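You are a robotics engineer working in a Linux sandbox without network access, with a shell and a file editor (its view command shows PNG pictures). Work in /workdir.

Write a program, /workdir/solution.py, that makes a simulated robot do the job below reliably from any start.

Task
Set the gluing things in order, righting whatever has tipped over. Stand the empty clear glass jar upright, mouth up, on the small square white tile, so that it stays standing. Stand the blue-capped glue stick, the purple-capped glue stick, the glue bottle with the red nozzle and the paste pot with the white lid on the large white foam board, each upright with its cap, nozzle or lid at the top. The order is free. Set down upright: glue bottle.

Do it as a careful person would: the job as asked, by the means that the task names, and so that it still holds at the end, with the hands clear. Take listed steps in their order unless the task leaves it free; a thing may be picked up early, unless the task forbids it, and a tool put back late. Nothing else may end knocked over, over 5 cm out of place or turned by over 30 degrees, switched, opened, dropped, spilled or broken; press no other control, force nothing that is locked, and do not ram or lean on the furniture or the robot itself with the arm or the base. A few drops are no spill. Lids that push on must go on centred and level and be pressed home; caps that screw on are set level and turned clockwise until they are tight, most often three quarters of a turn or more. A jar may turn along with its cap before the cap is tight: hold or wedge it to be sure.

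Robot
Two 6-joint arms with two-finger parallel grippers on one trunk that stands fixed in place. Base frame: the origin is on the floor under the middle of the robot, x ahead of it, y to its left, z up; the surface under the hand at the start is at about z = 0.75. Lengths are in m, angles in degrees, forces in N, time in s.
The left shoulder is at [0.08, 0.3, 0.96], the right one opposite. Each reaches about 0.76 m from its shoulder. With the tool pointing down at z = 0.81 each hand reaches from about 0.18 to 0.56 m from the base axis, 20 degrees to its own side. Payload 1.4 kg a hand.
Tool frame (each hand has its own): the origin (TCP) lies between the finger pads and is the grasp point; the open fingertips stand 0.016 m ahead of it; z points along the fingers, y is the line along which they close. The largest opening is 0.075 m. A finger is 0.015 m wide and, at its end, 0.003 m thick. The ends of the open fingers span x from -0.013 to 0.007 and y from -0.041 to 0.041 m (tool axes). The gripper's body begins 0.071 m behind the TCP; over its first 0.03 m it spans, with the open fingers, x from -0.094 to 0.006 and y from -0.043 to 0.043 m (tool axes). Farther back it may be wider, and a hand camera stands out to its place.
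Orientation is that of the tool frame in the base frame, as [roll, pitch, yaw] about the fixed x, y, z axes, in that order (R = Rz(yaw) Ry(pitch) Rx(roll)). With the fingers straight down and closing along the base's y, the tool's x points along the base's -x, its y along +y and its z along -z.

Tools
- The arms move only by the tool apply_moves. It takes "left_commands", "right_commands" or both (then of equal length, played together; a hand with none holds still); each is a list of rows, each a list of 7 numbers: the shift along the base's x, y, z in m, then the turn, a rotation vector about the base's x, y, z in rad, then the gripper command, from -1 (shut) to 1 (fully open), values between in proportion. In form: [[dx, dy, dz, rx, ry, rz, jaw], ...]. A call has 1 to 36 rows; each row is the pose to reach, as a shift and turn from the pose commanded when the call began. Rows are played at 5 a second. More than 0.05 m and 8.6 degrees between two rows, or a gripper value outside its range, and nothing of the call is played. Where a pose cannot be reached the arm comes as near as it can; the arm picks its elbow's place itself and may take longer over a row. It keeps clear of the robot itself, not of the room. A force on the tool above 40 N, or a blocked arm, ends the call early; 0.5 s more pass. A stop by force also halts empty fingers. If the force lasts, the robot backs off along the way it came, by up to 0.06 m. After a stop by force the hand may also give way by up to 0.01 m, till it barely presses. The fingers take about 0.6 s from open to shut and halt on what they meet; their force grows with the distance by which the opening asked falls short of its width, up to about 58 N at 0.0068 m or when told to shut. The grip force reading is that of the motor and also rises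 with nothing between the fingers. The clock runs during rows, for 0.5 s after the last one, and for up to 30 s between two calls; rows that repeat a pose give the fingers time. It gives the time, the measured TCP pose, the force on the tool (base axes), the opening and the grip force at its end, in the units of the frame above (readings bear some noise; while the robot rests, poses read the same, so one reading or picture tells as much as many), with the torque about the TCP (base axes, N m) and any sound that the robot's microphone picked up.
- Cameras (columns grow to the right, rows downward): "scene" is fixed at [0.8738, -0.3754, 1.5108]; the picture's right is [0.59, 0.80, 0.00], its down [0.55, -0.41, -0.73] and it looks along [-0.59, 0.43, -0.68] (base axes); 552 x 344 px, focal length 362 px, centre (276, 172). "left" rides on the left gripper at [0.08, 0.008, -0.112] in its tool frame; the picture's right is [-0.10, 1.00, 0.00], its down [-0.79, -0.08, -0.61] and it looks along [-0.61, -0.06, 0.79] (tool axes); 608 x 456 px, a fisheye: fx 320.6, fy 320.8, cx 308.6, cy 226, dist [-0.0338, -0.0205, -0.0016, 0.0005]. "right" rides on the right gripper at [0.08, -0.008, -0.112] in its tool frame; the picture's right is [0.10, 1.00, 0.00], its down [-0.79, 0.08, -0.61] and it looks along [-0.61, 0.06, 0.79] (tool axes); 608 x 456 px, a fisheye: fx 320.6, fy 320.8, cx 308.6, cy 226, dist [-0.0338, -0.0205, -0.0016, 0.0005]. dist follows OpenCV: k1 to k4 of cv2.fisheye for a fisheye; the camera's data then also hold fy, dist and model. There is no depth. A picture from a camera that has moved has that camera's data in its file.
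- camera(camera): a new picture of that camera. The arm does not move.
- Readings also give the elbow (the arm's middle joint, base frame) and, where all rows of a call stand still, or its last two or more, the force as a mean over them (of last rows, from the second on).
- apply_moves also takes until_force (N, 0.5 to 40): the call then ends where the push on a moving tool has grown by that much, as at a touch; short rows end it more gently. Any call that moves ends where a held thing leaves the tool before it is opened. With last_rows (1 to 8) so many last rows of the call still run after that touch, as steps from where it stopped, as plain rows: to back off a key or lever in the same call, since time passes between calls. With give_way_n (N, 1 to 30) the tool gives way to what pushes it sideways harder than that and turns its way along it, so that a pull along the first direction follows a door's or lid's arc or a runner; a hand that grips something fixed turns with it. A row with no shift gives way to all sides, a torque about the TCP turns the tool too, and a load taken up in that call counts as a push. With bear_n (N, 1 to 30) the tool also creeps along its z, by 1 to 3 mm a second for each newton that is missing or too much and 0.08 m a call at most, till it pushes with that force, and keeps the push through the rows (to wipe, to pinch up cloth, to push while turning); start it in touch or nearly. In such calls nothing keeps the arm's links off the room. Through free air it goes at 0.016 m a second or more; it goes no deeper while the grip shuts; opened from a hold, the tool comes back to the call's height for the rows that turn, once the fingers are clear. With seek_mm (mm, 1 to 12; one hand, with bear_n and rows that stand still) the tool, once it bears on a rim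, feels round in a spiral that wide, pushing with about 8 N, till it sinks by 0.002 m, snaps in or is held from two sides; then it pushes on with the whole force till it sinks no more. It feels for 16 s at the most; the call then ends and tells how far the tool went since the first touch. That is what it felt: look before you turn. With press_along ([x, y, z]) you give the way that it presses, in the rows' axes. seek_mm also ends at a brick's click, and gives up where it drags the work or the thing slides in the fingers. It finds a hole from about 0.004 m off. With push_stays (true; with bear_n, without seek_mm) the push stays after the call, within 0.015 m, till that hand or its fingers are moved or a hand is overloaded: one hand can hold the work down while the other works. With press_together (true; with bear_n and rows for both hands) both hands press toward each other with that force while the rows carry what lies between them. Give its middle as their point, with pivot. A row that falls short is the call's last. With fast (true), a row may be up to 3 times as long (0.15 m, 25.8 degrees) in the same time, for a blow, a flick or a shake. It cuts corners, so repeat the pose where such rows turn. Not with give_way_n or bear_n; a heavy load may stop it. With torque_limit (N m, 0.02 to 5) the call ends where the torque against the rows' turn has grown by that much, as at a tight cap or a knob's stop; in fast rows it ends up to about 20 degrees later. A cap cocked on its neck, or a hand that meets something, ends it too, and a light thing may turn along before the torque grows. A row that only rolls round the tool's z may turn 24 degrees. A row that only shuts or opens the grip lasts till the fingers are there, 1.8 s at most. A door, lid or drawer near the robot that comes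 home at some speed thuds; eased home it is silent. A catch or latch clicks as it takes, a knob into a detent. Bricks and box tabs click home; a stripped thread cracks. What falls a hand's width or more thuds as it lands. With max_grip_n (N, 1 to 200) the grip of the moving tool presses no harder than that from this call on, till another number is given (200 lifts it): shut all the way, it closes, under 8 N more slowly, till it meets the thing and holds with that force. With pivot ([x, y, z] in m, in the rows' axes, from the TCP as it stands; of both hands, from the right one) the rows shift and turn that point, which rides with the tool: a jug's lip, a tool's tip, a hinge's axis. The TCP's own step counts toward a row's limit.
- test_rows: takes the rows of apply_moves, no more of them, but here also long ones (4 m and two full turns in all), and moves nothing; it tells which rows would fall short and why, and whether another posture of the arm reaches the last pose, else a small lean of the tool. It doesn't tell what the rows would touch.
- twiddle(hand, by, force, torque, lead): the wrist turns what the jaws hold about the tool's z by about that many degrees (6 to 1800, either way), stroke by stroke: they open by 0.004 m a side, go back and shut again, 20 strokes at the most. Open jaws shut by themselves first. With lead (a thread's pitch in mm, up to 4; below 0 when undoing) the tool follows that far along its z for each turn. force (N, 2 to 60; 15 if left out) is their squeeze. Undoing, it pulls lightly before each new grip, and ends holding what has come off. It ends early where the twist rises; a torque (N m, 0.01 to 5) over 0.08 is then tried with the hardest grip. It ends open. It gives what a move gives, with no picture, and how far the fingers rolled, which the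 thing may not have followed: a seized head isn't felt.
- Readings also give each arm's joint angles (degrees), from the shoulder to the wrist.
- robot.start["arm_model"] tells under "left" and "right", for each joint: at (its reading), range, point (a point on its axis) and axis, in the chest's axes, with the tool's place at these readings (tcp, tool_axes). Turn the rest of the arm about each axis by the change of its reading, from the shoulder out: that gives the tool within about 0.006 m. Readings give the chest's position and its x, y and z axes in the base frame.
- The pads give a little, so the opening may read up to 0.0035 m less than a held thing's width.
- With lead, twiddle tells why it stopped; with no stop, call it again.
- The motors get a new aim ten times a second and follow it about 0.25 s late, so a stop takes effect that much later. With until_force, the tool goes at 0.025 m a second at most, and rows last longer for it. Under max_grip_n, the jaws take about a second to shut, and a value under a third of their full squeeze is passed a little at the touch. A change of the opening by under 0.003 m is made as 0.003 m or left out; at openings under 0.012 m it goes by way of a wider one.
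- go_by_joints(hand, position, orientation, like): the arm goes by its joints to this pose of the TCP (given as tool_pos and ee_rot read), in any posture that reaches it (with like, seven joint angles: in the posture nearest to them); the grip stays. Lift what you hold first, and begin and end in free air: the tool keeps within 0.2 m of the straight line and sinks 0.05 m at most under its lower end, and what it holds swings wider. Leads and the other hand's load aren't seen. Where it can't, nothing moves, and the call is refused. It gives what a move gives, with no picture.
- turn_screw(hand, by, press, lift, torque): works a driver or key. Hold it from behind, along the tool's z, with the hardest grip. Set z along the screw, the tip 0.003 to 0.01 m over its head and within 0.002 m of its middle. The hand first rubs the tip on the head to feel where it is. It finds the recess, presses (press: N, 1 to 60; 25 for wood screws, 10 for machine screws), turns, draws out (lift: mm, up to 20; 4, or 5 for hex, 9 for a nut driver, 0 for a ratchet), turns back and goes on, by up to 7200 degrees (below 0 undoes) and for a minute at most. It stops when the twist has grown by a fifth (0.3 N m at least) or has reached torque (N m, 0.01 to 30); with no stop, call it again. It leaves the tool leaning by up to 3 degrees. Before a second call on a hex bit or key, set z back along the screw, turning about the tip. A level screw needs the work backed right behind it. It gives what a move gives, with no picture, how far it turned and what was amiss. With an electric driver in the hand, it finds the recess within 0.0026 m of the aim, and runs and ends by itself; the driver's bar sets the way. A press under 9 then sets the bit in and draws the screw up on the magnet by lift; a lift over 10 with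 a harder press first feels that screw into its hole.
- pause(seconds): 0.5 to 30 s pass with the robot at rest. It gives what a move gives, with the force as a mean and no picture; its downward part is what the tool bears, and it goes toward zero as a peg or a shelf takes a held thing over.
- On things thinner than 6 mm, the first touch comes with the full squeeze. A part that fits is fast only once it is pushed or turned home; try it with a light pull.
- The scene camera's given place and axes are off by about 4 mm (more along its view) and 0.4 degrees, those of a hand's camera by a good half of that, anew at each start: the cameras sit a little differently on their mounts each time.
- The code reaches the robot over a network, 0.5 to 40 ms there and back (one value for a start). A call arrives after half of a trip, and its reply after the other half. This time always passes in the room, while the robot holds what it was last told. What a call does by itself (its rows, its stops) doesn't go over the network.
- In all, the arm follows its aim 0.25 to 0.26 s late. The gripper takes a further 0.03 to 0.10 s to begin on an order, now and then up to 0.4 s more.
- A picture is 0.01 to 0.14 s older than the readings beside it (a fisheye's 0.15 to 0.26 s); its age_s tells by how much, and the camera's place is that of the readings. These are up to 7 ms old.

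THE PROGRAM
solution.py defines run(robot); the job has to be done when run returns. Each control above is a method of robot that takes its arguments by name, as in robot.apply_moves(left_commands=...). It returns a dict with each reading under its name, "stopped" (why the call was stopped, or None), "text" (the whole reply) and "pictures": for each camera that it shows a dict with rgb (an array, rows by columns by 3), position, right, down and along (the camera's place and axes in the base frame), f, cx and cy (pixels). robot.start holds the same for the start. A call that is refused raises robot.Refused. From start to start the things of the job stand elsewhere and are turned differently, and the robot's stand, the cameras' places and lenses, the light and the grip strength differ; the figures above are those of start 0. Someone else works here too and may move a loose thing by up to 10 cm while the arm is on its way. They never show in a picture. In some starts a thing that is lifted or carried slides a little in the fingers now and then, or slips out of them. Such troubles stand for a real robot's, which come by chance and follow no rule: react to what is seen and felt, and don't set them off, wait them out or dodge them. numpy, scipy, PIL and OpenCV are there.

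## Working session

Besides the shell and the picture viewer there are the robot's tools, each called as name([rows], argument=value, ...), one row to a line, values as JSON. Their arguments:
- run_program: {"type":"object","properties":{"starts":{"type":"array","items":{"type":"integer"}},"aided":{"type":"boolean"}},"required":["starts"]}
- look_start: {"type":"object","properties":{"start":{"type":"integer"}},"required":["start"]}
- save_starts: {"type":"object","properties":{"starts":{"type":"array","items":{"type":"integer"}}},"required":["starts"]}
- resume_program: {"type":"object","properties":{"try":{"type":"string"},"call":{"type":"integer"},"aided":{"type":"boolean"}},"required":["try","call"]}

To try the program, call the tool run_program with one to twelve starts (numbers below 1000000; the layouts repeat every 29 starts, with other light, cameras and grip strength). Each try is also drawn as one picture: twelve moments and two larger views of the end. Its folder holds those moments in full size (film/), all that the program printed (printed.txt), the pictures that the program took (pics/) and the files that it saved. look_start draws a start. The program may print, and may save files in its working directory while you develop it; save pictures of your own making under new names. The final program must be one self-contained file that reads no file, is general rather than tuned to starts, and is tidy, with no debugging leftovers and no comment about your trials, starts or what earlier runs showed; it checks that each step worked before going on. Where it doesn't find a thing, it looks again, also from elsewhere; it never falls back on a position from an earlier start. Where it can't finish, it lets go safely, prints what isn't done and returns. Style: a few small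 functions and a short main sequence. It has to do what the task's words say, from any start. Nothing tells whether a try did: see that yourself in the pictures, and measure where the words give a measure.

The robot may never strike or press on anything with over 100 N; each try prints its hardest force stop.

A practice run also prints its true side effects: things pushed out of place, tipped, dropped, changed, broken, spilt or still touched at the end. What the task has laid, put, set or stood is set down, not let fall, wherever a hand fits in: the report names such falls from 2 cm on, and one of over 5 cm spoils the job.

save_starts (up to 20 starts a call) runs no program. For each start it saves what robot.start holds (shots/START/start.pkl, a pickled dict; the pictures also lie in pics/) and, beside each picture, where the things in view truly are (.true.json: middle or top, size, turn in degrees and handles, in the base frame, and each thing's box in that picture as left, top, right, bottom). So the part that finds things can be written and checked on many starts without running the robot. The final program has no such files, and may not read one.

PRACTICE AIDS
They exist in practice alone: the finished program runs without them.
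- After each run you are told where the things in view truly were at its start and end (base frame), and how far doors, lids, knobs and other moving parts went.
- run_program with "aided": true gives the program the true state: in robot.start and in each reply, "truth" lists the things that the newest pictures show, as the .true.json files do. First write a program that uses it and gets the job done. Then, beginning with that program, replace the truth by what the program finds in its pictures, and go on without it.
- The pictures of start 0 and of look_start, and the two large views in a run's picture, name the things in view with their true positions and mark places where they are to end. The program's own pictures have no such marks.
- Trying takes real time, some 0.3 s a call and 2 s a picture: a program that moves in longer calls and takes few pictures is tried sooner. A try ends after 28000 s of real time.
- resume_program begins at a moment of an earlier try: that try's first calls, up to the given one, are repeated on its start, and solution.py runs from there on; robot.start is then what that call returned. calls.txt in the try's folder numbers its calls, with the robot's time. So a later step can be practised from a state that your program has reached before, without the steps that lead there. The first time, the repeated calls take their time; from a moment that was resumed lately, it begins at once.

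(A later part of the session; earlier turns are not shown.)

```bash
cd /workdir/dev && for f in tail.py tracer.py mock.py story.py close.py replay.py common.py tplan.py tcal.py tfind.py tsight.py lay.py; do echo "#### $f"; cat $f; done; ls /workdir/runs /workdir
```

```text
#### tail.py


# ================= development only
import pickle, time, traceback
class Recorder:
    def __init__(self, robot):
        self._r, self.start, self.Refused = robot, robot.start, robot.Refused
        self.log = [('start', {}, self.strip(robot.start))]
        self.truth = robot.start.get('truth')
    def strip(self, r):
        r = dict(r)
        r['pictures'] = {c: {k: v for k, v in p.items() if k != 'rgb'} for c, p in (r.get('pictures') or {}).items()}
        return r
    def __getattr__(self, name):
        def call(**kw):
            r = getattr(self._r, name)(**kw)
            self.log.append((name, kw, self.strip(r)))
            if r.get('stopped'): trace('STOP', r['stopped'])
            return r
        return call
    def save(self):
        pickle.dump(self.log, open('log.pkl', 'wb'))
_run = run
def run(robot):
    global TRACE_TO
    robot = Recorder(robot)
    out = open('trace.txt', 'w')
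    TRACE_TO = lambda s: out.write('%d %s\n' % (len(robot.log) - 1, s))
    try:
        _run(robot)
    except Exception:
        print(traceback.format_exc()[-400:])
    finally:
        robot.save(); out.close()
#### tracer.py


TRACE = []
def trace(*a):
    def f(v):
        if isinstance(v, np.ndarray) and v.shape == (5,): return '(%.4f %.4f %.4f h%.1f t%.1f)' % (*v[:3], *(v[3:] / DEG))
        if isinstance(v, np.ndarray): return np.array2string(v, precision=2, suppress_small=True)
        return '%.4g' % v if isinstance(v, float) else str(v)
    TRACE.append(' '.join(map(f, a)))
    TRACE_TO(TRACE[-1])
TRACE_TO = print
#### mock.py
"""Kinematic stand-in for the robot, only for checking the program's logic."""
import copy, sys, time
from lay import *
import core
from core import *
from tplan import d
RGB={'white':(235,235,235),'solid':(205,205,205),'red':(190,45,45),'purple':(130,70,190),'blue':(45,85,170),'green':(45,140,65)}
class MArm(Arm):
    tcp=property(lambda s:s.tool[0],lambda s,v:setattr(s,'tool',(v,s.tool[1])))
    axes=property(lambda s:s.tool[1],lambda s,v:setattr(s,'tool',(s.tool[0],v)))
core.FRICTION[:]=0; core.camera_shift=lambda v:np.zeros(3)
class Mock:
    class Refused(Exception): pass
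    def __init__(s,n,events=None):
        s.st=load(n); s.things=poses(truth(n)); rng=np.random.default_rng(n); s.events=events or (lambda m:None)
        s.start=s.st; s.arms={k:MArm(s,k) for k in('left','right')}; s.held={}; s.calls=0; s.pics=0; s.t=0; s.worst={}
        for a in s.arms.values(): a.offsets=rng.normal(size=6)*1.2*DEG
        s.rel={k:(s.arms[k].axes.T@(s.st['pictures'][k]['position']-s.arms[k].tcp),s.arms[k].axes.T@np.array([s.st['pictures'][k][q] for q in('right','down','along')]).T) for k in s.arms}
    def reply(s,stopped=None):
        r={'stopped':stopped,'text':'','time':s.t}; s.calls+=1
        for k,a in s.arms.items():
            r[k+'_tool_pos']=a.tcp.tolist(); r[k+'_ee_rot']=Rotation.from_matrix(a.axes).as_euler('xyz',degrees=True).tolist(); r[k+'_opening']=a.opening; r[k+'_wrist_force']=[0,0,0]; r[k+'_grip_force']=0
        return r
    def pause(s,seconds): s.t+=seconds; return s.reply()
    def drop(s,k):
        n=s.held.pop(k)[0]; p=s.things[n]; w=World(); w.things=s.things; fl=w.floor(p[None,:3])[0]
        print('   mock: released',n,d(p),'low %.1f mm'%((to_world(p,skin(n))[:,2].min()-fl)*1e3))
        if abs(wrap(p[4]))<0.3: p[4]=0;p[2]=fl
        else: p[4]=np.sign(wrap(p[4]))*np.pi/2;p[2]=fl+lying_height(n)
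    def apply_moves(s,left_commands=None,right_commands=None,**o):
        k='left' if left_commands else 'right'; rows=np.array(left_commands or right_commands); a=s.arms[k]; t0,R0=a.tcp,a.axes; prev=np.zeros(7)
        assert len(rows)<=36
        for r in rows:
            assert np.linalg.norm(r[:3]-prev[:3])<=0.05,'long row'
            assert (Rotation.from_rotvec(r[3:6])*Rotation.from_rotvec(prev[3:6]).inv()).magnitude()<=8.6*DEG,'turn row'
            prev=r; a.tcp=t0+r[:3]; a.axes=Rotation.from_rotvec(r[3:6]).as_matrix()@R0; s.t+=0.2
            tcp,R=a.corrected(a.tcp,a.axes)
            if linkage(a.sign,a.tcp,a.axes)[2]<-2*DEG: print('   mock: beyond limits',d(a.pose))
            want=(r[6]+1)*0.0375
            if k in s.held:
                n,p,z,w=s.held[k]; z=R@z; old=s.things[n]
                h=np.arctan2(z[1],z[0]) if abs(z[2])<0.9 else old[3]
                s.things[n]=np.r_[tcp+R@p,h,np.arccos(z[2].clip(-1,1)) if abs(z[2])<0.9 else 0]
                if want>w: s.drop(k); a.opening=want
            else:
                if want<a.opening-1e-4:
                    for n,p in s.things.items():
                        if n in SUPPORTS: continue
                        line=tcp+np.linspace(-.037,.037,75)[:,None]*R[:,1]+np.array([0,0.006,0.012])[:,None,None]*R[:,2]; ins=(distance_to(n,p,line)<0.002).any(0)
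                        w=(ins.sum()-4)*1e-3
                        if w>max(want,0.008):
                            off=np.linspace(-.037,.037,75)[ins].mean(); print('   mock: gripped',n,'off %.1f mm, width %.0f'%(off*1e3,w*1e3)); p[:3]-=off*R[:,1]
                            s.held[k]=(n,R.T@(p[:3]-tcp),R.T@frame(p)[:,2],w); want=w; break
                a.opening=want
            c=tcp+HAND[:,:3]@R.T
            for n,p in s.things.items():
                if n in SUPPORTS or (k in s.held and s.held[k][0]==n): continue
                g=(distance_to(n,p,c)-HAND[:,3]).min(); s.worst[n]=min(s.worst.get(n,1),g)
            s.worst['table']=min(s.worst.get('table',1),(c[:,2]-HAND[:,3]).min()-TABLE)
        s.t+=0.5; s.events(s)
        return s.reply()
    def camera(s,camera):
        s.pics+=1; pic=dict(s.st['pictures'][camera]); a=s.arms.get(camera)
        if a:
            p,R=s.rel[camera]; pic['position']=a.tcp+a.axes@p; pic['right'],pic['down'],pic['along']=(a.axes@R).T
        v=View.__new__(View); v.dist=pic.get('dist'); v.focal=np.array([pic['f'],pic.get('fy',pic['f'])]); v.centre=np.array([pic['cx'],pic['cy']])
        v.eye,v.axes=np.array(pic['position']),Rotation.from_matrix(np.array([pic[k] for k in('right','down','along')]).T).as_matrix()
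        if a: tcp,T=a.corrected(a.tcp,a.axes); v.eye=tcp+T@p; v.axes=T@R
        img=np.zeros_like(pic['rgb']); img[:]=(175,142,112)
        def hull(im,pts,col):
            if ((pts-v.eye)@v.axes[:,2]).min()>0.02: cv2.fillPoly(im,[cv2.convexHull((v.project(pts)*16).astype(np.int32))],col,cv2.LINE_AA,4)
        for n,p in sorted(s.things.items(),key=lambda e:(e[0] not in SUPPORTS,-np.linalg.norm(e[1][:3]-v.eye))):
            for part in sorted(SHAPES[n],key=lambda q:q.low):
                pts=to_world(p,np.vstack([ring(part,e,np.arange(96)*np.pi/48) for e in(0,1)]))
                if part.colour=='glass':
                    m=np.zeros(img.shape[:2],np.uint8); hull(m,pts,255)
                    if part.rims[1]: hull(m,pts[96:],60)
                    img=(img*(1-m[...,None]/255*np.array([.14,.08,.1]))).astype(np.uint8)
                else: hull(img,pts,RGB[part.colour])
        pic['rgb']=img; return {'pictures':{camera:pic}}
if __name__=='__main__':
    for n in map(int,sys.argv[1:]):
        m=Mock(n); t=time.time(); print('== start',n); core.run(m)
        print('calls',m.calls,'pics',m.pics,'robot s %.0f'%m.t,'cpu %.0f'%(time.time()-t),{k:round(v*1e3) for k,v in m.worst.items()})
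#### story.py
"""story.py RUN [from [to]] : trace merged with changes of the truth"""
import sys,pickle,numpy as np
d='/workdir/runs/'+sys.argv[1]; log=pickle.load(open(d+'/log.pkl','rb')); lo=int(sys.argv[2]) if len(sys.argv)>2 else 0; hi=int(sys.argv[3]) if len(sys.argv)>3 else 1e9
tr={}
for l in open(d+'/trace.txt'):
    i,_,s=l.rstrip().partition(' ')
    if i.isdigit(): tr.setdefault(int(i),[]).append(s)
last={}
for i,(m,kw,r) in enumerate(log):
    for t in r.get('truth') or []:
        n=t['name']
        if n in('rinsing jar','drip tile','white glue bottle','foam base board','glue stick','paste pot','paint pot') and 'centre' in t:
            v=np.r_[t['centre'],t.get('tilt',0)/1e3]; L=last.setdefault(n,[])
            if not any(abs(v-u).max()<0.0009 for u in L):
                if n=='glue stick': L.append(v)
                else: L[:]=[v]
                if lo<=i<=hi and i>0: print(i,'      TRUE',n,t['centre'],'yaw',t['yaw'],'tilt',t.get('tilt'),'foot',t['foot_top_z'][0])
    if lo<=i<=hi:
        for s in tr.get(i,[]): print(i,s[:175])
#### close.py
from replay import *
def surveyed(name):
    L=Log(name);b=Bench(L);views=L.views(b);w=b.world;V=views[:11]
    for a in b.arms: a.camera+=camera_shift([v for v in V if v.arm is a])
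    w.things['board']=search(w,V[:1],'board')[0]
    calibrate(V,b.arms,w.things,(40,25,12,6,3))
    for n in list(SEEN)[1:]: w.things[n]=search(w,V,n)[0]
    calibrate(V,b.arms,w.things,(6,3,2)); b.scene_error=V[0].error
    for v in views[11:]: v.place(np.zeros(6) if v.arm else b.scene_error)
    return L,b,views
def traced(L,kind='sight'):
    import re
    out=[]
    for l in open(L.dir+'/trace.txt'):
        m=re.match(r'(\d+) %s ([a-z ]+) (.*)'%kind,l)
        if m:
            P=[np.array([float(x.lstrip('ht')) for x in g.split()])*[1,1,1,DEG,DEG] for g in re.findall(r'\((.*?)\)',m[3])]
            out.append((int(m[1]),m[2],P))
    return out
if __name__=='__main__':
    L,b,views=surveyed(sys.argv[1]); want=list(map(int,sys.argv[2:])); im=[]
    for i,n,P in traced(L):
        if i in want:
            v=[v for v in views if v.i<=i and v.arm][-1]; img=draw(v,{n:P[-1]}); cv2.putText(img,str(i),(60,30),0,1,(0,255,255),2); im.append(img)
    sheet(im,'c.png',3,1)
#### replay.py
import sys,time
from lay import *
from core import *
import core
from tplan import d
class Log:
    """runs/<name>: entries (method, kwargs, reply), pictures filled in from pics/"""
    def __init__(s,name):
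        s.dir='/workdir/runs/'+name; s.log=pickle.load(open(s.dir+'/log.pkl','rb')); s.start=s.log[0][2]; s.n=int(name.split('start')[1])
        s.files=dict(zip([i for i,e in enumerate(s.log) if e[0]=='camera'],sorted(glob.glob(s.dir+'/pics/*.png'),key=lambda f:int(os.path.basename(f).split('_')[0]))[3:]))
        s.truth0=poses(truth(s.n%29))
    def picture(s,i):
        cam=s.log[i][1]['camera']; p=dict(s.log[i][2]['pictures'][cam]); p['rgb']=cv2.imread(s.files[i])[:,:,::-1].copy(); return cam,p
    def views(s,b,upto=None):
        out=[]
        for i,(m,kw,r) in enumerate(s.log[:upto]):
            if 'left_tool_pos' in r:
                for a in b.arms: a.note(r)
            if m=='camera':
                cam,p=s.picture(i); v=View(p,{'left':b.arms[0],'right':b.arms[1]}.get(cam),b.arms); v.rgb=p['rgb']; v.i=i; v.truth=r.get('truth'); out.append(v)
        return out
def draw(v,things,col=(0,255,0),img=None):
    img=v.rgb[:,:,::-1].copy() if img is None else img
    for n,p in things.items():
        for part in SHAPES[n]:
            pts,_,L=outline(part,p[None],v.eye)
            for q in v.project(pts[0][L[0]!=0]):
                if abs(q).max()<2000: cv2.circle(img,(int(round(q[0])),int(round(q[1]))),0,col,-1)
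    return img
def sheet(imgs,path,cols=4,scale=1):
    imgs=[cv2.copyMakeBorder(i,0,456-i.shape[0],0,608-i.shape[1],0) for i in imgs]
    while len(imgs)%cols: imgs.append(0*imgs[0])
    im=np.vstack([np.hstack(imgs[i:i+cols]) for i in range(0,len(imgs),cols)])
    cv2.imwrite('/workdir/view/'+path,cv2.resize(im,None,fx=scale,fy=scale,interpolation=cv2.INTER_AREA))
#### common.py
import json, pickle, numpy as np, cv2, glob, os
def load(s): return pickle.load(open(f'/workdir/shots/{s}/start.pkl','rb'))
def truth(s):
    out=[];seen=set()
    for c in ('scene','left','right'):
        d=json.load(open(f'/workdir/shots/{s}/pics/000_{c}.true.json'))
        for t in d['things']:
            k=(t['name'],tuple(t.get('centre',t.get('top',[]))))
            if k in seen: continue
            seen.add(k); out.append(t)
    return out
from scipy.spatial.transform import Rotation as Rot
class Cam:
    def __init__(s,p):
        s.rgb=p['rgb']; s.c=np.array(p['position'],float); s.R=Rot.from_matrix(np.array([p['right'],p['down'],p['along']]).T).as_matrix()
        s.f=np.array([p['f'],p.get('fy',p['f'])]); s.pp=np.array([p['cx'],p['cy']]); s.k=p.get('dist')
    def project(s,P,R=None,c=None):
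        R=s.R if R is None else R; c=s.c if c is None else c
        X=(np.asarray(P)-c)@R
        if s.k is None: return X[...,:2]/X[...,2:]*s.f+s.pp
        r=np.hypot(X[...,0],X[...,1])+1e-12; t=np.arctan2(r,X[...,2]); t2=t*t
        td=t*(1+t2*(s.k[0]+t2*(s.k[1]+t2*(s.k[2]+t2*s.k[3]))))
        return X[...,:2]*(td/r)[...,None]*s.f+s.pp
def rect(c,sx,sy,yaw,z,n=12):
    a=np.radians(yaw);u=np.array([np.cos(a),np.sin(a)]);v=np.array([-u[1],u[0]])
    C=[np.array(c[:2])+i*sx/2*u+j*sy/2*v for i,j in((1,1),(1,-1),(-1,-1),(-1,1),(1,1))]
    P=np.vstack([np.linspace(C[i],C[i+1],n) for i in range(4)]); return np.c_[P,np.full(len(P),z)]
def circ(c,r,z,n=24):
    a=np.linspace(0,2*np.pi,n); return np.c_[c[0]+r*np.cos(a),c[1]+r*np.sin(a),np.full(n,z)]
def curves(T):
    out=[]
    for t in T:
        if 'centre' not in t: continue
        n=t['name'];c=t['centre']
        if n in('foam base board','drip tile'): out.append(rect(c,t['size'][0],t['size'][1],t['yaw'],t['foot_top_z'][1]))
        if n=='glue stick': out+= [circ(c,0.01,0.75),circ(c,0.0105,0.833)]
        if n in('paste pot','paint pot'): out+= [circ(c,0.026,0.75),circ(c,0.024,0.803)]
    return out
#### tplan.py
import time,sys
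from lay import *
from core import *
class FakeRobot:
    def __init__(s,st): s.start=st
def true_relief(world,T):
    P=poses(T); b=P['board']
    loc=(CELLS-b[:2])@frame(b)[:2,:2]
    world.relief[:]=TABLE
    world.relief[loc[...,0]<-0.105]=TABLE+0.002
    world.relief[(CELLS[...,0]<0.15)&(abs(CELLS[...,1])<0.45)]=0.87
    world.relief[np.hypot(CELLS[...,0],CELLS[...,1])<0.06]=2
    for t in T:
        if any(k in t['name'] for k in('glue','pot','jar','tile','board')): continue
        if 'centre' in t:
            r=max(t.get('size',[.03])[:2])/2
            world.relief[np.linalg.norm(CELLS-t['centre'][:2],axis=-1)<min(r,0.04)]=TABLE+0.025
d=lambda p:'(%.3f %.3f %.3f h%d t%d)'%(*p[:3],np.degrees(p[3]),np.degrees(p[4]))
if __name__=='__main__':
  for s in map(int,sys.argv[1:]):
    st=load(s);T=truth(s);rb=FakeRobot(st);arms=[Arm(rb,'left'),Arm(rb,'right')]
    w=World();w.things=poses(T);true_relief(w,T)
    print(s,end='')
    for name in ('blue stick','purple stick','bottle','paste pot','jar'):
        for k in range(4):
            t=time.time();p=plan_move(w,arms,name)
            a=hand_for(p.source,p.tilt,p.grip);b=hand_for(p.target,p.tilt,p.grip)
            name=='jar' and print('  %-12s %.1f %s %s p%d -> %s p%d %s %.1fs'%(name,p.cost,p.arm.side,d(a),180-np.degrees(a[4]),d(b),180-np.degrees(b[4]),p.final,time.time()-t))
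            w.things[name]=p.target
            if p.final or p.cost==np.inf: break
#### tcal.py
from replay import *
np.set_printoptions(precision=1,suppress=True,linewidth=200)
def pinned(views,arms,P):
    keep=core.PLACE_SPREAD; core.PLACE_SPREAD=[3e-4,3e-4,1e-5,0.02,1e-5]
    calibrate(views,arms,{k:v.copy() for k,v in P.items()},(20,10,6,3,2)); core.PLACE_SPREAD=keep
def handerr(a,ref):
    out=[]
    for p in np.array([[0.55,0.15,0.79,-0.3,150*DEG],[0.38,0.2,0.8,-0.8,150*DEG],[0.4,-0.05,0.8,-0.8,130*DEG],[0.4,0.1,0.78,-1.3,220*DEG],[0.55,0.25,0.78,0,160*DEG]]):
        p=p*[1,a.sign,1,a.sign,1]; t,R=a.as_read(p); keep=a.offsets; a.offsets=ref; t2,R2=a.corrected(t,R); a.offsets=keep
        out.append(np.r_[(t2-p[:3])*1e3,Rotation.from_matrix(R2@frame(p).T).as_rotvec(degrees=True)])
    return np.array(out)
def first(b,views):
    for a in b.arms: a.camera+=camera_shift([v for v in views if v.arm is a])
    for v in views: v.place(v.error)
    b.world.things['board'],sc=search(b.world,views[:1],'board')
fe=lambda e:'%s'%(e[:6]/DEG)
if __name__=='__main__':
 for name in sys.argv[1:]:
    L=Log(name);b=Bench(L);views=L.views(b)[:11];w=b.world;P=L.truth0
    t=time.time()
    first(b,views)
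    print([a.camera*1e3 for a in b.arms])
    calibrate(views,b.arms,w.things,(40,25,12,6,3));print(name,'cal %.1fs'%(time.time()-t))
    for n in ('bottle','blue stick','purple stick','tile','paste pot'):
        t=time.time();w.things[n],sc=search(w,views,n)
    o1=[a.offsets.copy() for a in b.arms]
    t=time.time();calibrate(views,b.arms,w.things,(6,3,2));print('  after %.1fs'%(time.time()-t),*[(w.things[n]-P[n])[:2]*1e3 for n in w.things])
    sheet([draw(v,w.things) for v in views],'t.png',4,0.8)
    o2=[a.offsets.copy() for a in b.arms]
    pinned(views,b.arms,P)
    for a,p,q in zip(b.arms,o1,o2):
        ref=a.offsets.copy(); print('  ',a.side,fe(ref))
        for o in (p,q): a.offsets=o; print('      ',fe(o),'max hand err',abs(handerr(a,ref)).max(0))
#### tfind.py
from tcal import *
for name in sys.argv[1:]:
    L=Log(name);b=Bench(L);views=L.views(b)[:11];w=b.world;P=L.truth0
    first(b,views);calibrate(views,b.arms,w.things,(40,25,12,6,3));print(name)
    off=(w.things['board']-P['board'])*[1,1,0,0,0]
    for n in ('bottle','blue stick','purple stick','tile','paste pot','paint pot','jar'):
        t=time.time();w.things[n],sc=search(w,views,n);e=(w.things[n]-P[n]-off)
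        tr=refit(views,n,P[n]+off)
        print('  ',n,e[:3]*1e3,(wrap(e)[3:]/DEG).round(),'%.2f (true %.2f) %.1fs'%(sc,likeness(views,n,tr[None])[0][0],time.time()-t),'BAD' if abs(e[:3]).max()>0.01 else '')
        if abs(e[:3]).max()>0.01: sheet([draw(v,{n:w.things[n]}) for v in views],'t.png',4,0.8)
        if n=='paste pot': calibrate(views,b.arms,w.things,(6,3,2)); off=(w.things['board']-P['board'])*[1,1,0,0,0]
#### tsight.py
"""accuracy of close fits against the truth, with the arms calibrated on true poses"""
from close import *
from tcal import pinned
np.set_printoptions(precision=1,suppress=True,linewidth=200)
NAMES={'jar':'rinsing jar','bottle':'white glue bottle','paste pot':'paste pot','blue stick':'glue stick','purple stick':'glue stick','tile':'drip tile'}
MID={'jar':0.044,'bottle':0.0875,'paste pot':0.025,'blue stick':0.041,'purple stick':0.041,'tile':0.003}
def true_mid(L,i,n,near):
    c=[np.array(t['centre']) for t in L.log[i][2]['truth'] if t['name']==NAMES[n] and 'centre' in t]
    return min(c,key=lambda p:np.linalg.norm(p-near)) if c else None
def cases(run):
    f='/tmp/cases_%s.pkl'%run
    L,b,views=surveyed(run); pinned(views[:11],b.arms,L.truth0); out=[]
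    for v in views[11:]: v.place(np.zeros(6) if v.arm else views[0].error)
    for i,n,P in traced(L):
        v=[v for v in views if v.i<=i and v.arm][-1]; g=P[0].copy(); mid=shifted(g,MID[n])[:3]; t=true_mid(L,v.i,n,mid)
        if t is None or np.linalg.norm(t-mid)>0.03: continue
        g[:3]+=t-mid; out.append((i,n,v.covering({}),g,v.tool and L.log[v.i-1][2][v.arm.side+'_opening']<0.07))
    return out
if __name__=='__main__':
    C=sum([cases(r) for r in sys.argv[1:]],[]); rng=np.random.default_rng(0)
    for sw,sp in((1e-3,0.002),(1e-3,1e-5),(1,0.002),(2,0.002),(2,0.0007)):
        core.SWELL=sw; R={}
        for i,n,v,g,held in C:
            if held: continue
            for dz in(-0.004,0.004):
                p=refit([v],n,g+np.r_[rng.normal(size=2)*0.003,dz,0,0],(14,7,3),[.01,.01,sp,1e-5 if is_upright(g) else 0.1,1e-5])
                e=(shifted(p,MID[n])-shifted(g,MID[n]))[:3]@frame(np.r_[0,0,0,g[3],0]); R.setdefault(n[-5:],[]).append(np.r_[e*1e3,wrap(p[3]-g[3])/DEG])
        print('swell',sw,'zspread',sp)
        for n,e in R.items(): print('   %-6s'%n,'mean',np.mean(e,0),'rms',np.sqrt(np.mean(np.square(e),0)),'max',np.abs(e).max(0))
#### lay.py
from common import *
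def poses(T):
    """truth list -> my names -> pose"""
    out={}; sticks=[]
    for t in T:
        if t['name']=='foam base board' and 'top' in t: t=dict(t,centre=t['top'])
        if 'centre' not in t: continue
        n=t['name']; c=np.array(t['centre'])
        if n=='foam base board': out['board']=np.r_[c[:2],0.75,np.radians(t['yaw']+90),0]
        if n=='drip tile': out['tile']=np.r_[c[:2],0.75,np.radians(t['yaw']),0]
        if n=='white glue bottle': out['bottle']=np.r_[c[:2],0.75,np.radians(t['yaw']+90),0]
        if n in('paste pot','paint pot'): out[n]=np.r_[c[:2],0.75,0,0]
        if n=='rinsing jar':
            h=np.radians(t['yaw']+90); out['jar']=np.r_[c[0]-0.044*np.cos(h),c[1]-0.044*np.sin(h),0.783,h,np.pi/2]
    b=out.get('board')
    if b is not None:
        R=np.array([[np.cos(b[3]),-np.sin(b[3])],[np.sin(b[3]),np.cos(b[3])]])
        out['blue stick']=np.r_[b[:2]+R@[0.15,-0.04],0.75,0,0]; out['purple stick']=np.r_[b[:2]+R@[0.17,0.05],0.75,0,0]
        out.setdefault('paste pot',np.r_[b[:2]+R@[0.01,0.2],0.75,0,0]); out.setdefault('paint pot',np.r_[b[:2]+R@[0.05,0.42],0.75,0,0])
    return out
if __name__=='__main__':
    for s in range(29):
        T=truth(s); P=poses(T)
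        tl=[(t['name'],t['tilt']) for t in T if t.get('tilt',0)>5]
        print(s,' '.join('%s(%.2f,%.2f,%d)'%(k[:6],v[0],v[1],np.degrees(v[3])) for k,v in sorted(P.items()) if k in('board','tile','bottle','jar')),[x for x in tl if 'jar' not in x[0] and 'pencil' not in x[0]][:3])
/workdir:
dev
pics
runs
shots
solution.py
start0
view

/workdir/runs:
003_start0
004_start0
004_start12
004_start8
005_start12
006_start12
007_start2
007_start5
007_start9
008_start2
008_start23
008_start5
008_start9
009_start0
009_start2
010_start0
010_start1
010_start3
010_start5
```

View /workdir/runs/010_start0/film.png

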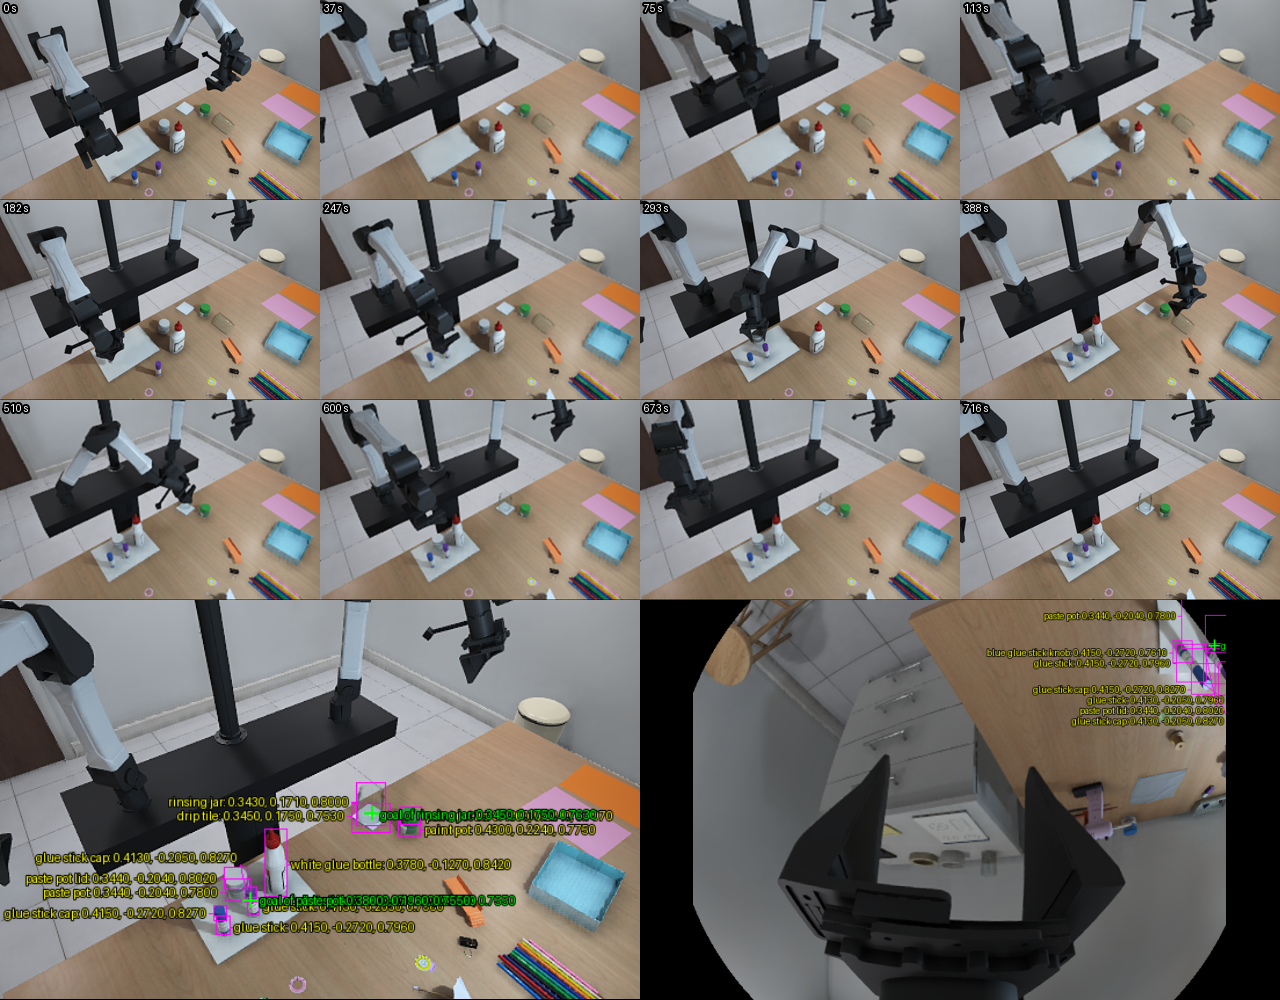

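```bash
cd /workdir/dev && python story.py 010_start0 | cut -c1-170 | head -150; python lay.py
```

```text
6 find board (0.3839 -0.1963 0.7500 h180.1 t-0.0) 0.6823
45 find bottle (0.4998 -0.0067 0.7500 h3.8 t-0.0) 0.4428
45 find blue stick (0.5314 -0.2305 0.7500 h-10.2 t-0.0) 0.5209
45 find purple stick (0.5501 -0.1403 0.7500 h-6.1 t-0.0) 0.5578
45 find tile (0.3423 0.1806 0.7500 h9.9 t0.0) 0.7362
45 find paste pot (0.3895 0.0088 0.7500 h-5.9 t0.0) 0.5914
45 find paint pot (0.4267 0.2311 0.7500 h1.2 t0.0) 0.5615
45 find jar (0.4935 0.2319 0.7830 h361.9 t90.0) 0.4248
45 plan blue stick right 1.479 (0.5316 -0.2303 0.7930 h60.0 t155.0) (0.4164 -0.2660 0.7980 h60.0 t155.0)
50 sight blue stick (0.5316 -0.2303 0.7500 h60.0 t-0.0) (0.5323 -0.2282 0.7495 h60.0 t-0.0) [0.39] [124.46]
51 settle 1.597
52 settle 1.597
53 settle 1.269
55 sight blue stick (0.5323 -0.2282 0.7500 h60.0 t-0.0) (0.5317 -0.2285 0.7503 h60.0 t-0.0) [0.36] [144.64]
56 settle 3.639
57 settle 4.248
58 settle 2.867
59 settle 1.013
61 sight blue stick (0.5317 -0.2285 0.7500 h60.0 t-0.0) (0.5343 -0.2266 0.7485 h60.0 t-0.0) [0.41] [99.07]
61 settle 3.43
62 settle 3.019
63 settle 2.056
64 settle 1.033
65       TRUE glue stick [0.528, -0.234, 0.791] yaw -90.0 tilt 1 foot 0.762
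65 grip blue stick 0.0194
66       TRUE glue stick [0.529, -0.235, 0.817] yaw -90.0 tilt 1 foot 0.788
68 sight blue stick (0.5332 -0.2260 0.7744 h60.0 t0.2) (0.5327 -0.2261 0.7750 h60.0 t0.6) [0.2] [26.79]
69       TRUE glue stick [0.415, -0.271, 0.833] yaw -92.0 tilt 1 foot 0.804
69 settle 7.199
70       TRUE glue stick [0.412, -0.272, 0.832] yaw -92.0 tilt 1 foot 0.802
70 settle 4.19
71       TRUE glue stick [0.412, -0.272, 0.829] yaw -92.0 tilt 0 foot 0.799
71 settle 0.9958
72       TRUE glue stick [0.412, -0.272, 0.828] yaw -92.0 tilt 0 foot 0.799
75       TRUE glue stick [0.411, -0.272, 0.828] yaw -92.0 tilt 0 foot 0.799
75 sight blue stick (0.4161 -0.2656 0.7858 h60.0 t-0.1) (0.4171 -0.2626 0.7872 h60.0 t-5.8) [0.24] [14.66]
76       TRUE glue stick [0.411, -0.272, 0.805] yaw -92.0 tilt 0 foot 0.776
77       TRUE glue stick [0.41, -0.272, 0.8] yaw -92.0 tilt 1 foot 0.771
77 lower [-1.92 -0.18  2.46]
78       TRUE glue stick [0.414, -0.272, 0.796] yaw -92.0 tilt 1 foot 0.767
78 lower [ 1.48  0.12 -1.3 ]
79 lower [ 1.88  0.43 -2.1 ]
80 lower [ 2.19 -0.07 -2.49]
81       TRUE glue stick [0.415, -0.272, 0.796] yaw -92.0 tilt 0 foot 0.767
84 sight blue stick (0.4164 -0.2660 0.7550 h60.0 t0.0) (0.4171 -0.2682 0.7550 h60.0 t0.0) [0.25] [175.12]
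84 plan purple stick right 1.573 (0.5506 -0.1401 0.7930 h15.0 t160.0) (0.4158 -0.1960 0.7980 h75.0 t160.0)
89 sight purple stick (0.5506 -0.1401 0.7500 h15.0 t-0.0) (0.5534 -0.1401 0.7498 h15.0 t-0.0) [0.4] [167.19]
90 settle 2.04
91 settle 2.234
92 settle 1.211
94 sight purple stick (0.5534 -0.1401 0.7500 h15.0 t-0.0) (0.5537 -0.1399 0.7502 h15.0 t-0.0) [0.33] [210.63]
95 settle 0.6847
97 sight purple stick (0.5537 -0.1399 0.7500 h15.0 t-0.0) (0.5559 -0.1411 0.7478 h15.0 t-0.0) [0.46] [159.91]
97 settle 3.92
98 settle 1.863
99 settle 2.716
100 settle 7.205
101 settle 0.7537
102       TRUE glue stick [0.55, -0.147, 0.791] yaw -90.0 tilt 0 foot 0.762
102 grip purple stick 0.0194
103       TRUE glue stick [0.549, -0.147, 0.817] yaw -90.0 tilt 1 foot 0.787
105 sight purple stick (0.5543 -0.1414 0.7737 h15.0 t0.6) (0.5545 -0.1410 0.7744 h15.0 t1.0) [0.32] [14.45]
106       TRUE glue stick [0.47, -0.172, 0.823] yaw -59.0 tilt 1 foot 0.794
107       TRUE glue stick [0.413, -0.203, 0.834] yaw -30.0 tilt 1 foot 0.804
107 settle 4.048
108       TRUE glue stick [0.412, -0.205, 0.831] yaw -30.0 tilt 1 foot 0.802
108 settle 1.301
112 sight purple stick (0.4152 -0.1965 0.7859 h75.1 t-0.1) (0.4143 -0.1962 0.7866 h75.1 t0.6) [0.4] [27.06]
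113       TRUE glue stick [0.413, -0.205, 0.811] yaw -30.0 tilt 0 foot 0.782
114       TRUE glue stick [0.414, -0.205, 0.809] yaw -30.0 tilt 0 foot 0.78
114 lower [1.12 0.14 8.67]
115       TRUE glue stick [0.414, -0.205, 0.806] yaw -30.0 tilt 0 foot 0.777
115 lower [0.73 0.34 5.18]
116       TRUE glue stick [0.413, -0.205, 0.802] yaw -30.0 tilt 0 foot 0.773
116 lower [0.25 0.15 1.78]
117       TRUE glue stick [0.413, -0.205, 0.799] yaw -30.0 tilt 0 foot 0.77
117 lower [ 0.06 -0.05 -1.41]
118       TRUE glue stick [0.412, -0.205, 0.796] yaw -30.0 tilt 1 foot 0.767
118 lower [-0.63 -0.15 -4.72]
119       TRUE glue stick [0.413, -0.205, 0.796] yaw -30.0 tilt 0 foot 0.767
119 lower [-0.12 -0.55 -4.81]
120 lower [ 0.18  0.06 -5.  ]
124 sight purple stick (0.4158 -0.1960 0.7550 h75.0 t0.0) (0.4154 -0.2007 0.7550 h75.0 t-0.0) [0.44] [179.77]
124 plan paste pot left 3.274 (0.3899 0.0095 0.7780 h-15.0 t145.0) (0.3459 -0.2016 0.7830 h-30.0 t145.0)
131 sight paste pot (0.3899 0.0095 0.7500 h-15.0 t0.0) (0.3929 0.0043 0.7501 h-15.0 t0.0) [0.56] [105.51]
132 settle 1.114
134 sight paste pot (0.3929 0.0043 0.7500 h-15.0 t0.0) (0.3951 0.0058 0.7500 h-15.0 t0.0) [0.43] [58.95]
135 settle 4.475
136 settle 5.222
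137 settle 1.055
139 sight paste pot (0.3951 0.0058 0.7500 h-15.0 t0.0) (0.3947 0.0061 0.7499 h-15.0 t0.0) [0.37] [92.03]
139 settle 1.166
140       TRUE paste pot [0.39, 0.005, 0.775] yaw -90.0 tilt 0 foot 0.75
140 grip paste pot 0.0497
141       TRUE paste pot [0.388, 0.008, 0.796] yaw -90.0 tilt 1 foot 0.77
143 sight paste pot (0.3913 0.0097 0.7718 h-15.1 t1.0) (0.3911 0.0102 0.7722 h-15.1 t0.9) [0.21] [51.1]
144       TRUE paste pot [0.347, -0.199, 0.805] yaw -105.0 tilt 4 foot 0.778
144 settle 4.916
145       TRUE paste pot [0.343, -0.203, 0.802] yaw -105.0 tilt 4 foot 0.775
145 settle 1.724
146 settle 1.862
147       TRUE paste pot [0.342, -0.201, 0.799] yaw -105.0 tilt 4 foot 0.772
147 settle 2.505
148       TRUE paste pot [0.34, -0.2, 0.797] yaw -106.0 tilt 3 foot 0.77
148 settle 4.734
149       TRUE paste pot [0.341, -0.201, 0.801] yaw -105.0 tilt 4 foot 0.775
152       TRUE paste pot [0.341, -0.201, 0.802] yaw -105.0 tilt 4 foot 0.775
153 sight paste pot (0.3442 -0.2013 0.7854 h-30.1 t0.2) (0.3440 -0.2020 0.7851 h-30.1 t6.6) [0.08] [102.07]
154       TRUE paste pot [0.34, -0.201, 0.783] yaw -106.0 tilt 4 foot 0.756
155       TRUE paste pot [0.341, -0.203, 0.782] yaw -106.0 tilt 4 foot 0.755
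155 lower [-0.45 -1.26  9.5 ]
156       TRUE paste pot [0.342, -0.204, 0.781] yaw -106.0 tilt 4 foot 0.754
156 lower [ 0.83 -1.43  8.52]
157       TRUE paste pot [0.344, -0.204, 0.78] yaw -105.0 tilt 0 foot 0.755
160 sight paste pot (0.3459 -0.2016 0.7550 h-30.0 t0.0) (0.3507 -0.2074 0.7562 h-30.0 t-0.0) [0.22] [138.38]
160 plan bottle right 1.201 (0.5006 -0.0065 0.9000 h6.3 t145.0) (0.3802 -0.1213 0.9050 h60.0 t145.0)
167 sight bottle (0.5006 -0.0065 0.7500 h6.3 t-0.0) (0.5025 -0.0076 0.7501 h6.3 t-0.0) [0.29] [238.78]
168 settle 1.288
170 sight bottle (0.5025 -0.0076 0.7500 h6.3 t-0.0) (0.5042 -0.0104 0.7508 h6.3 t-0.0) [0.26] [284.75]
171 settle 2.636
172 settle 4.419
173 settle 1.727
174 settle 2.064
175 settle 1.426
177 sight bottle (0.5042 -0.0104 0.7500 h6.3 t-0.0) (0.5042 -0.0098 0.7513 h6.3 t-0.0) [0.21] [352.46]
177 settle 1.989
178 settle 2.262
179 settle 2.076
180 settle 3.644
181 settle 2.251
183       TRUE white glue bottle [0.5, -0.014, 0.838] yaw -85.0 tilt 0 foot 0.75
183 grip bottle 0.029
184       TRUE white glue bottle [0.491, -0.02, 0.853] yaw -85.0 tilt 3 foot 0.764
186 sight bottle (0.4913 -0.0158 0.7674 h6.3 t2.5) (0.5006 -0.0143 0.7676 h6.3 t-1.8) [0.37] [245.1]
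187       TRUE white glue bottle [0.411, -0.048, 0.857] yaw -56.0 tilt 3 foot 0.767
188       TRUE white glue bottle [0.377, -0.126, 0.877] yaw -32.0 tilt 2 foot 0.788
188 settle 5.83
189       TRUE white glue bottle [0.374, -0.131, 0.871] yaw -32.0 tilt 2 foot 0.783
189 settle 4.021
190       TRUE white glue bottle [0.376, -0.128, 0.872] yaw -32.0 tilt 1 foot 0.784
190 settle 1.137
194 sight bottle (0.3793 -0.1211 0.7846 h60.3 t0.0) (0.3790 -0.1212 0.7841 h60.3 t-0.5) [0.32] [244.4]
195       TRUE white glue bottle [0.377, -0.129, 0.853] yaw -32.0 tilt 0 foot 0.765
196       TRUE white glue bottle [0.376, -0.128, 0.848] yaw -32.0 tilt 1 foot 0.76
196 lower [-0.69 -0.3   5.79]
197       TRUE white glue bottle [0.375, -0.129, 0.843] yaw -32.0 tilt 1 foot 0.755
197 lower [-1.07 -0.2  -0.01]
198       TRUE white glue bottle [0.378, -0.127, 0.843] yaw -32.0 tilt 0 foot 0.755
198 lower [ 1.12  0.3  -0.48]
199 lower [ 1.21  1.6  -0.58]
0 board(0.38,-0.20,0) bottle(0.50,-0.01,5) jar(0.50,0.22,1) tile(0.34,0.17,-171) []
1 board(0.43,-0.11,0) bottle(0.56,0.08,258) jar(0.55,0.31,1) tile(0.41,0.20,69) []
2 board(0.43,-0.17,0) bottle(0.56,0.07,-88) jar(0.55,0.25,1) tile(0.46,0.12,119) []
3 board(0.38,-0.24,0) bottle(0.47,-0.07,9) jar(0.50,0.18,1) tile(0.45,0.09,137) []
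4 board(0.43,-0.17,0) bottle(0.56,-0.01,-18) jar(0.55,0.25,1) tile(0.37,0.23,143) []
5 board(0.30,-0.09,-45) bottle(0.50,-0.08,107) jar(0.68,0.12,-44) tile(0.55,0.12,-93) [('paper parasol', 67)]
6 board(0.38,-0.20,0) bottle(0.47,0.01,37) jar(0.50,0.22,1) tile(0.34,0.22,89) []
7 board(0.33,-0.13,0) bottle(0.42,0.06,-40) jar(0.45,0.29,1) tile(0.27,0.25,-19) []
8 board(0.43,-0.17,0) bottle(0.55,0.07,198) jar(0.55,0.25,1) tile(0.37,0.16,-159) []
9 board(0.33,-0.20,0) bottle(0.44,-0.01,176) jar(0.45,0.22,1) tile(0.26,-0.03,-175) []
10 board(0.38,-0.07,0) bottle(0.50,0.10,219) jar(0.50,0.35,1) tile(0.39,0.26,77) []
11 board(0.38,-0.21,0) bottle(0.47,-0.00,142) jar(0.50,0.21,1) tile(0.32,0.21,-159) []
12 board(0.38,-0.22,0) bottle(0.47,0.07,-79) jar(0.50,0.20,1) tile(0.33,0.18,136) []
13 board(0.43,-0.25,0) bottle(0.55,-0.05,-22) jar(0.55,0.17,1) tile(0.47,0.08,87) []
14 board(0.38,-0.10,0) bottle(0.50,0.07,168) jar(0.50,0.32,1) tile(0.43,0.21,-81) []
15 board(0.38,-0.26,0) bottle(0.49,0.01,6) jar(0.50,0.16,1) tile(0.32,0.17,176) []
16 board(0.38,-0.27,0) bottle(0.51,-0.03,152) jar(0.50,0.15,1) tile(0.37,0.04,35) []
17 board(0.43,-0.07,0) bottle(0.55,0.16,188) jar(0.55,0.35,1) tile(0.39,0.28,-36) []
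18 board(0.38,-0.26,0) bottle(0.49,-0.08,203) jar(0.50,0.16,1) tile(0.32,0.13,72) []
19 board(0.38,-0.18,0) bottle(0.51,0.01,95) jar(0.50,0.24,1) tile(0.38,0.12,21) []
20 board(0.33,-0.18,0) bottle(0.44,0.05,58) jar(0.45,0.24,1) tile(0.33,0.12,-14) []
21 board(0.38,-0.03,0) bottle(0.47,0.18,185) jar(0.50,0.39,1) tile(0.32,0.31,-123) []
22 board(0.38,-0.07,0) bottle(0.49,0.11,199) jar(0.50,0.35,1) tile(0.34,0.35,-10) []
23 board(0.38,-0.04,0) bottle(0.50,0.11,5) jar(0.50,0.38,1) tile(0.34,0.40,-66) []
24 board(0.38,-0.23,0) bottle(0.43,0.07,-6) jar(0.50,0.19,1) tile(0.35,0.11,-9) []
25 board(0.38,-0.17,0) bottle(0.50,0.02,-21) jar(0.50,0.25,1) tile(0.35,0.17,118) []
26 board(0.43,-0.13,0) bottle(0.56,0.04,7) jar(0.55,0.29,1) tile(0.37,0.20,-74) []
27 board(0.38,-0.31,0) bottle(0.48,-0.05,-18) jar(0.50,0.11,1) tile(0.35,-0.03,-14) []
28 board(0.43,-0.16,0) bottle(0.55,-0.07,179) jar(0.55,0.26,1) tile(0.38,0.23,-11) []
```

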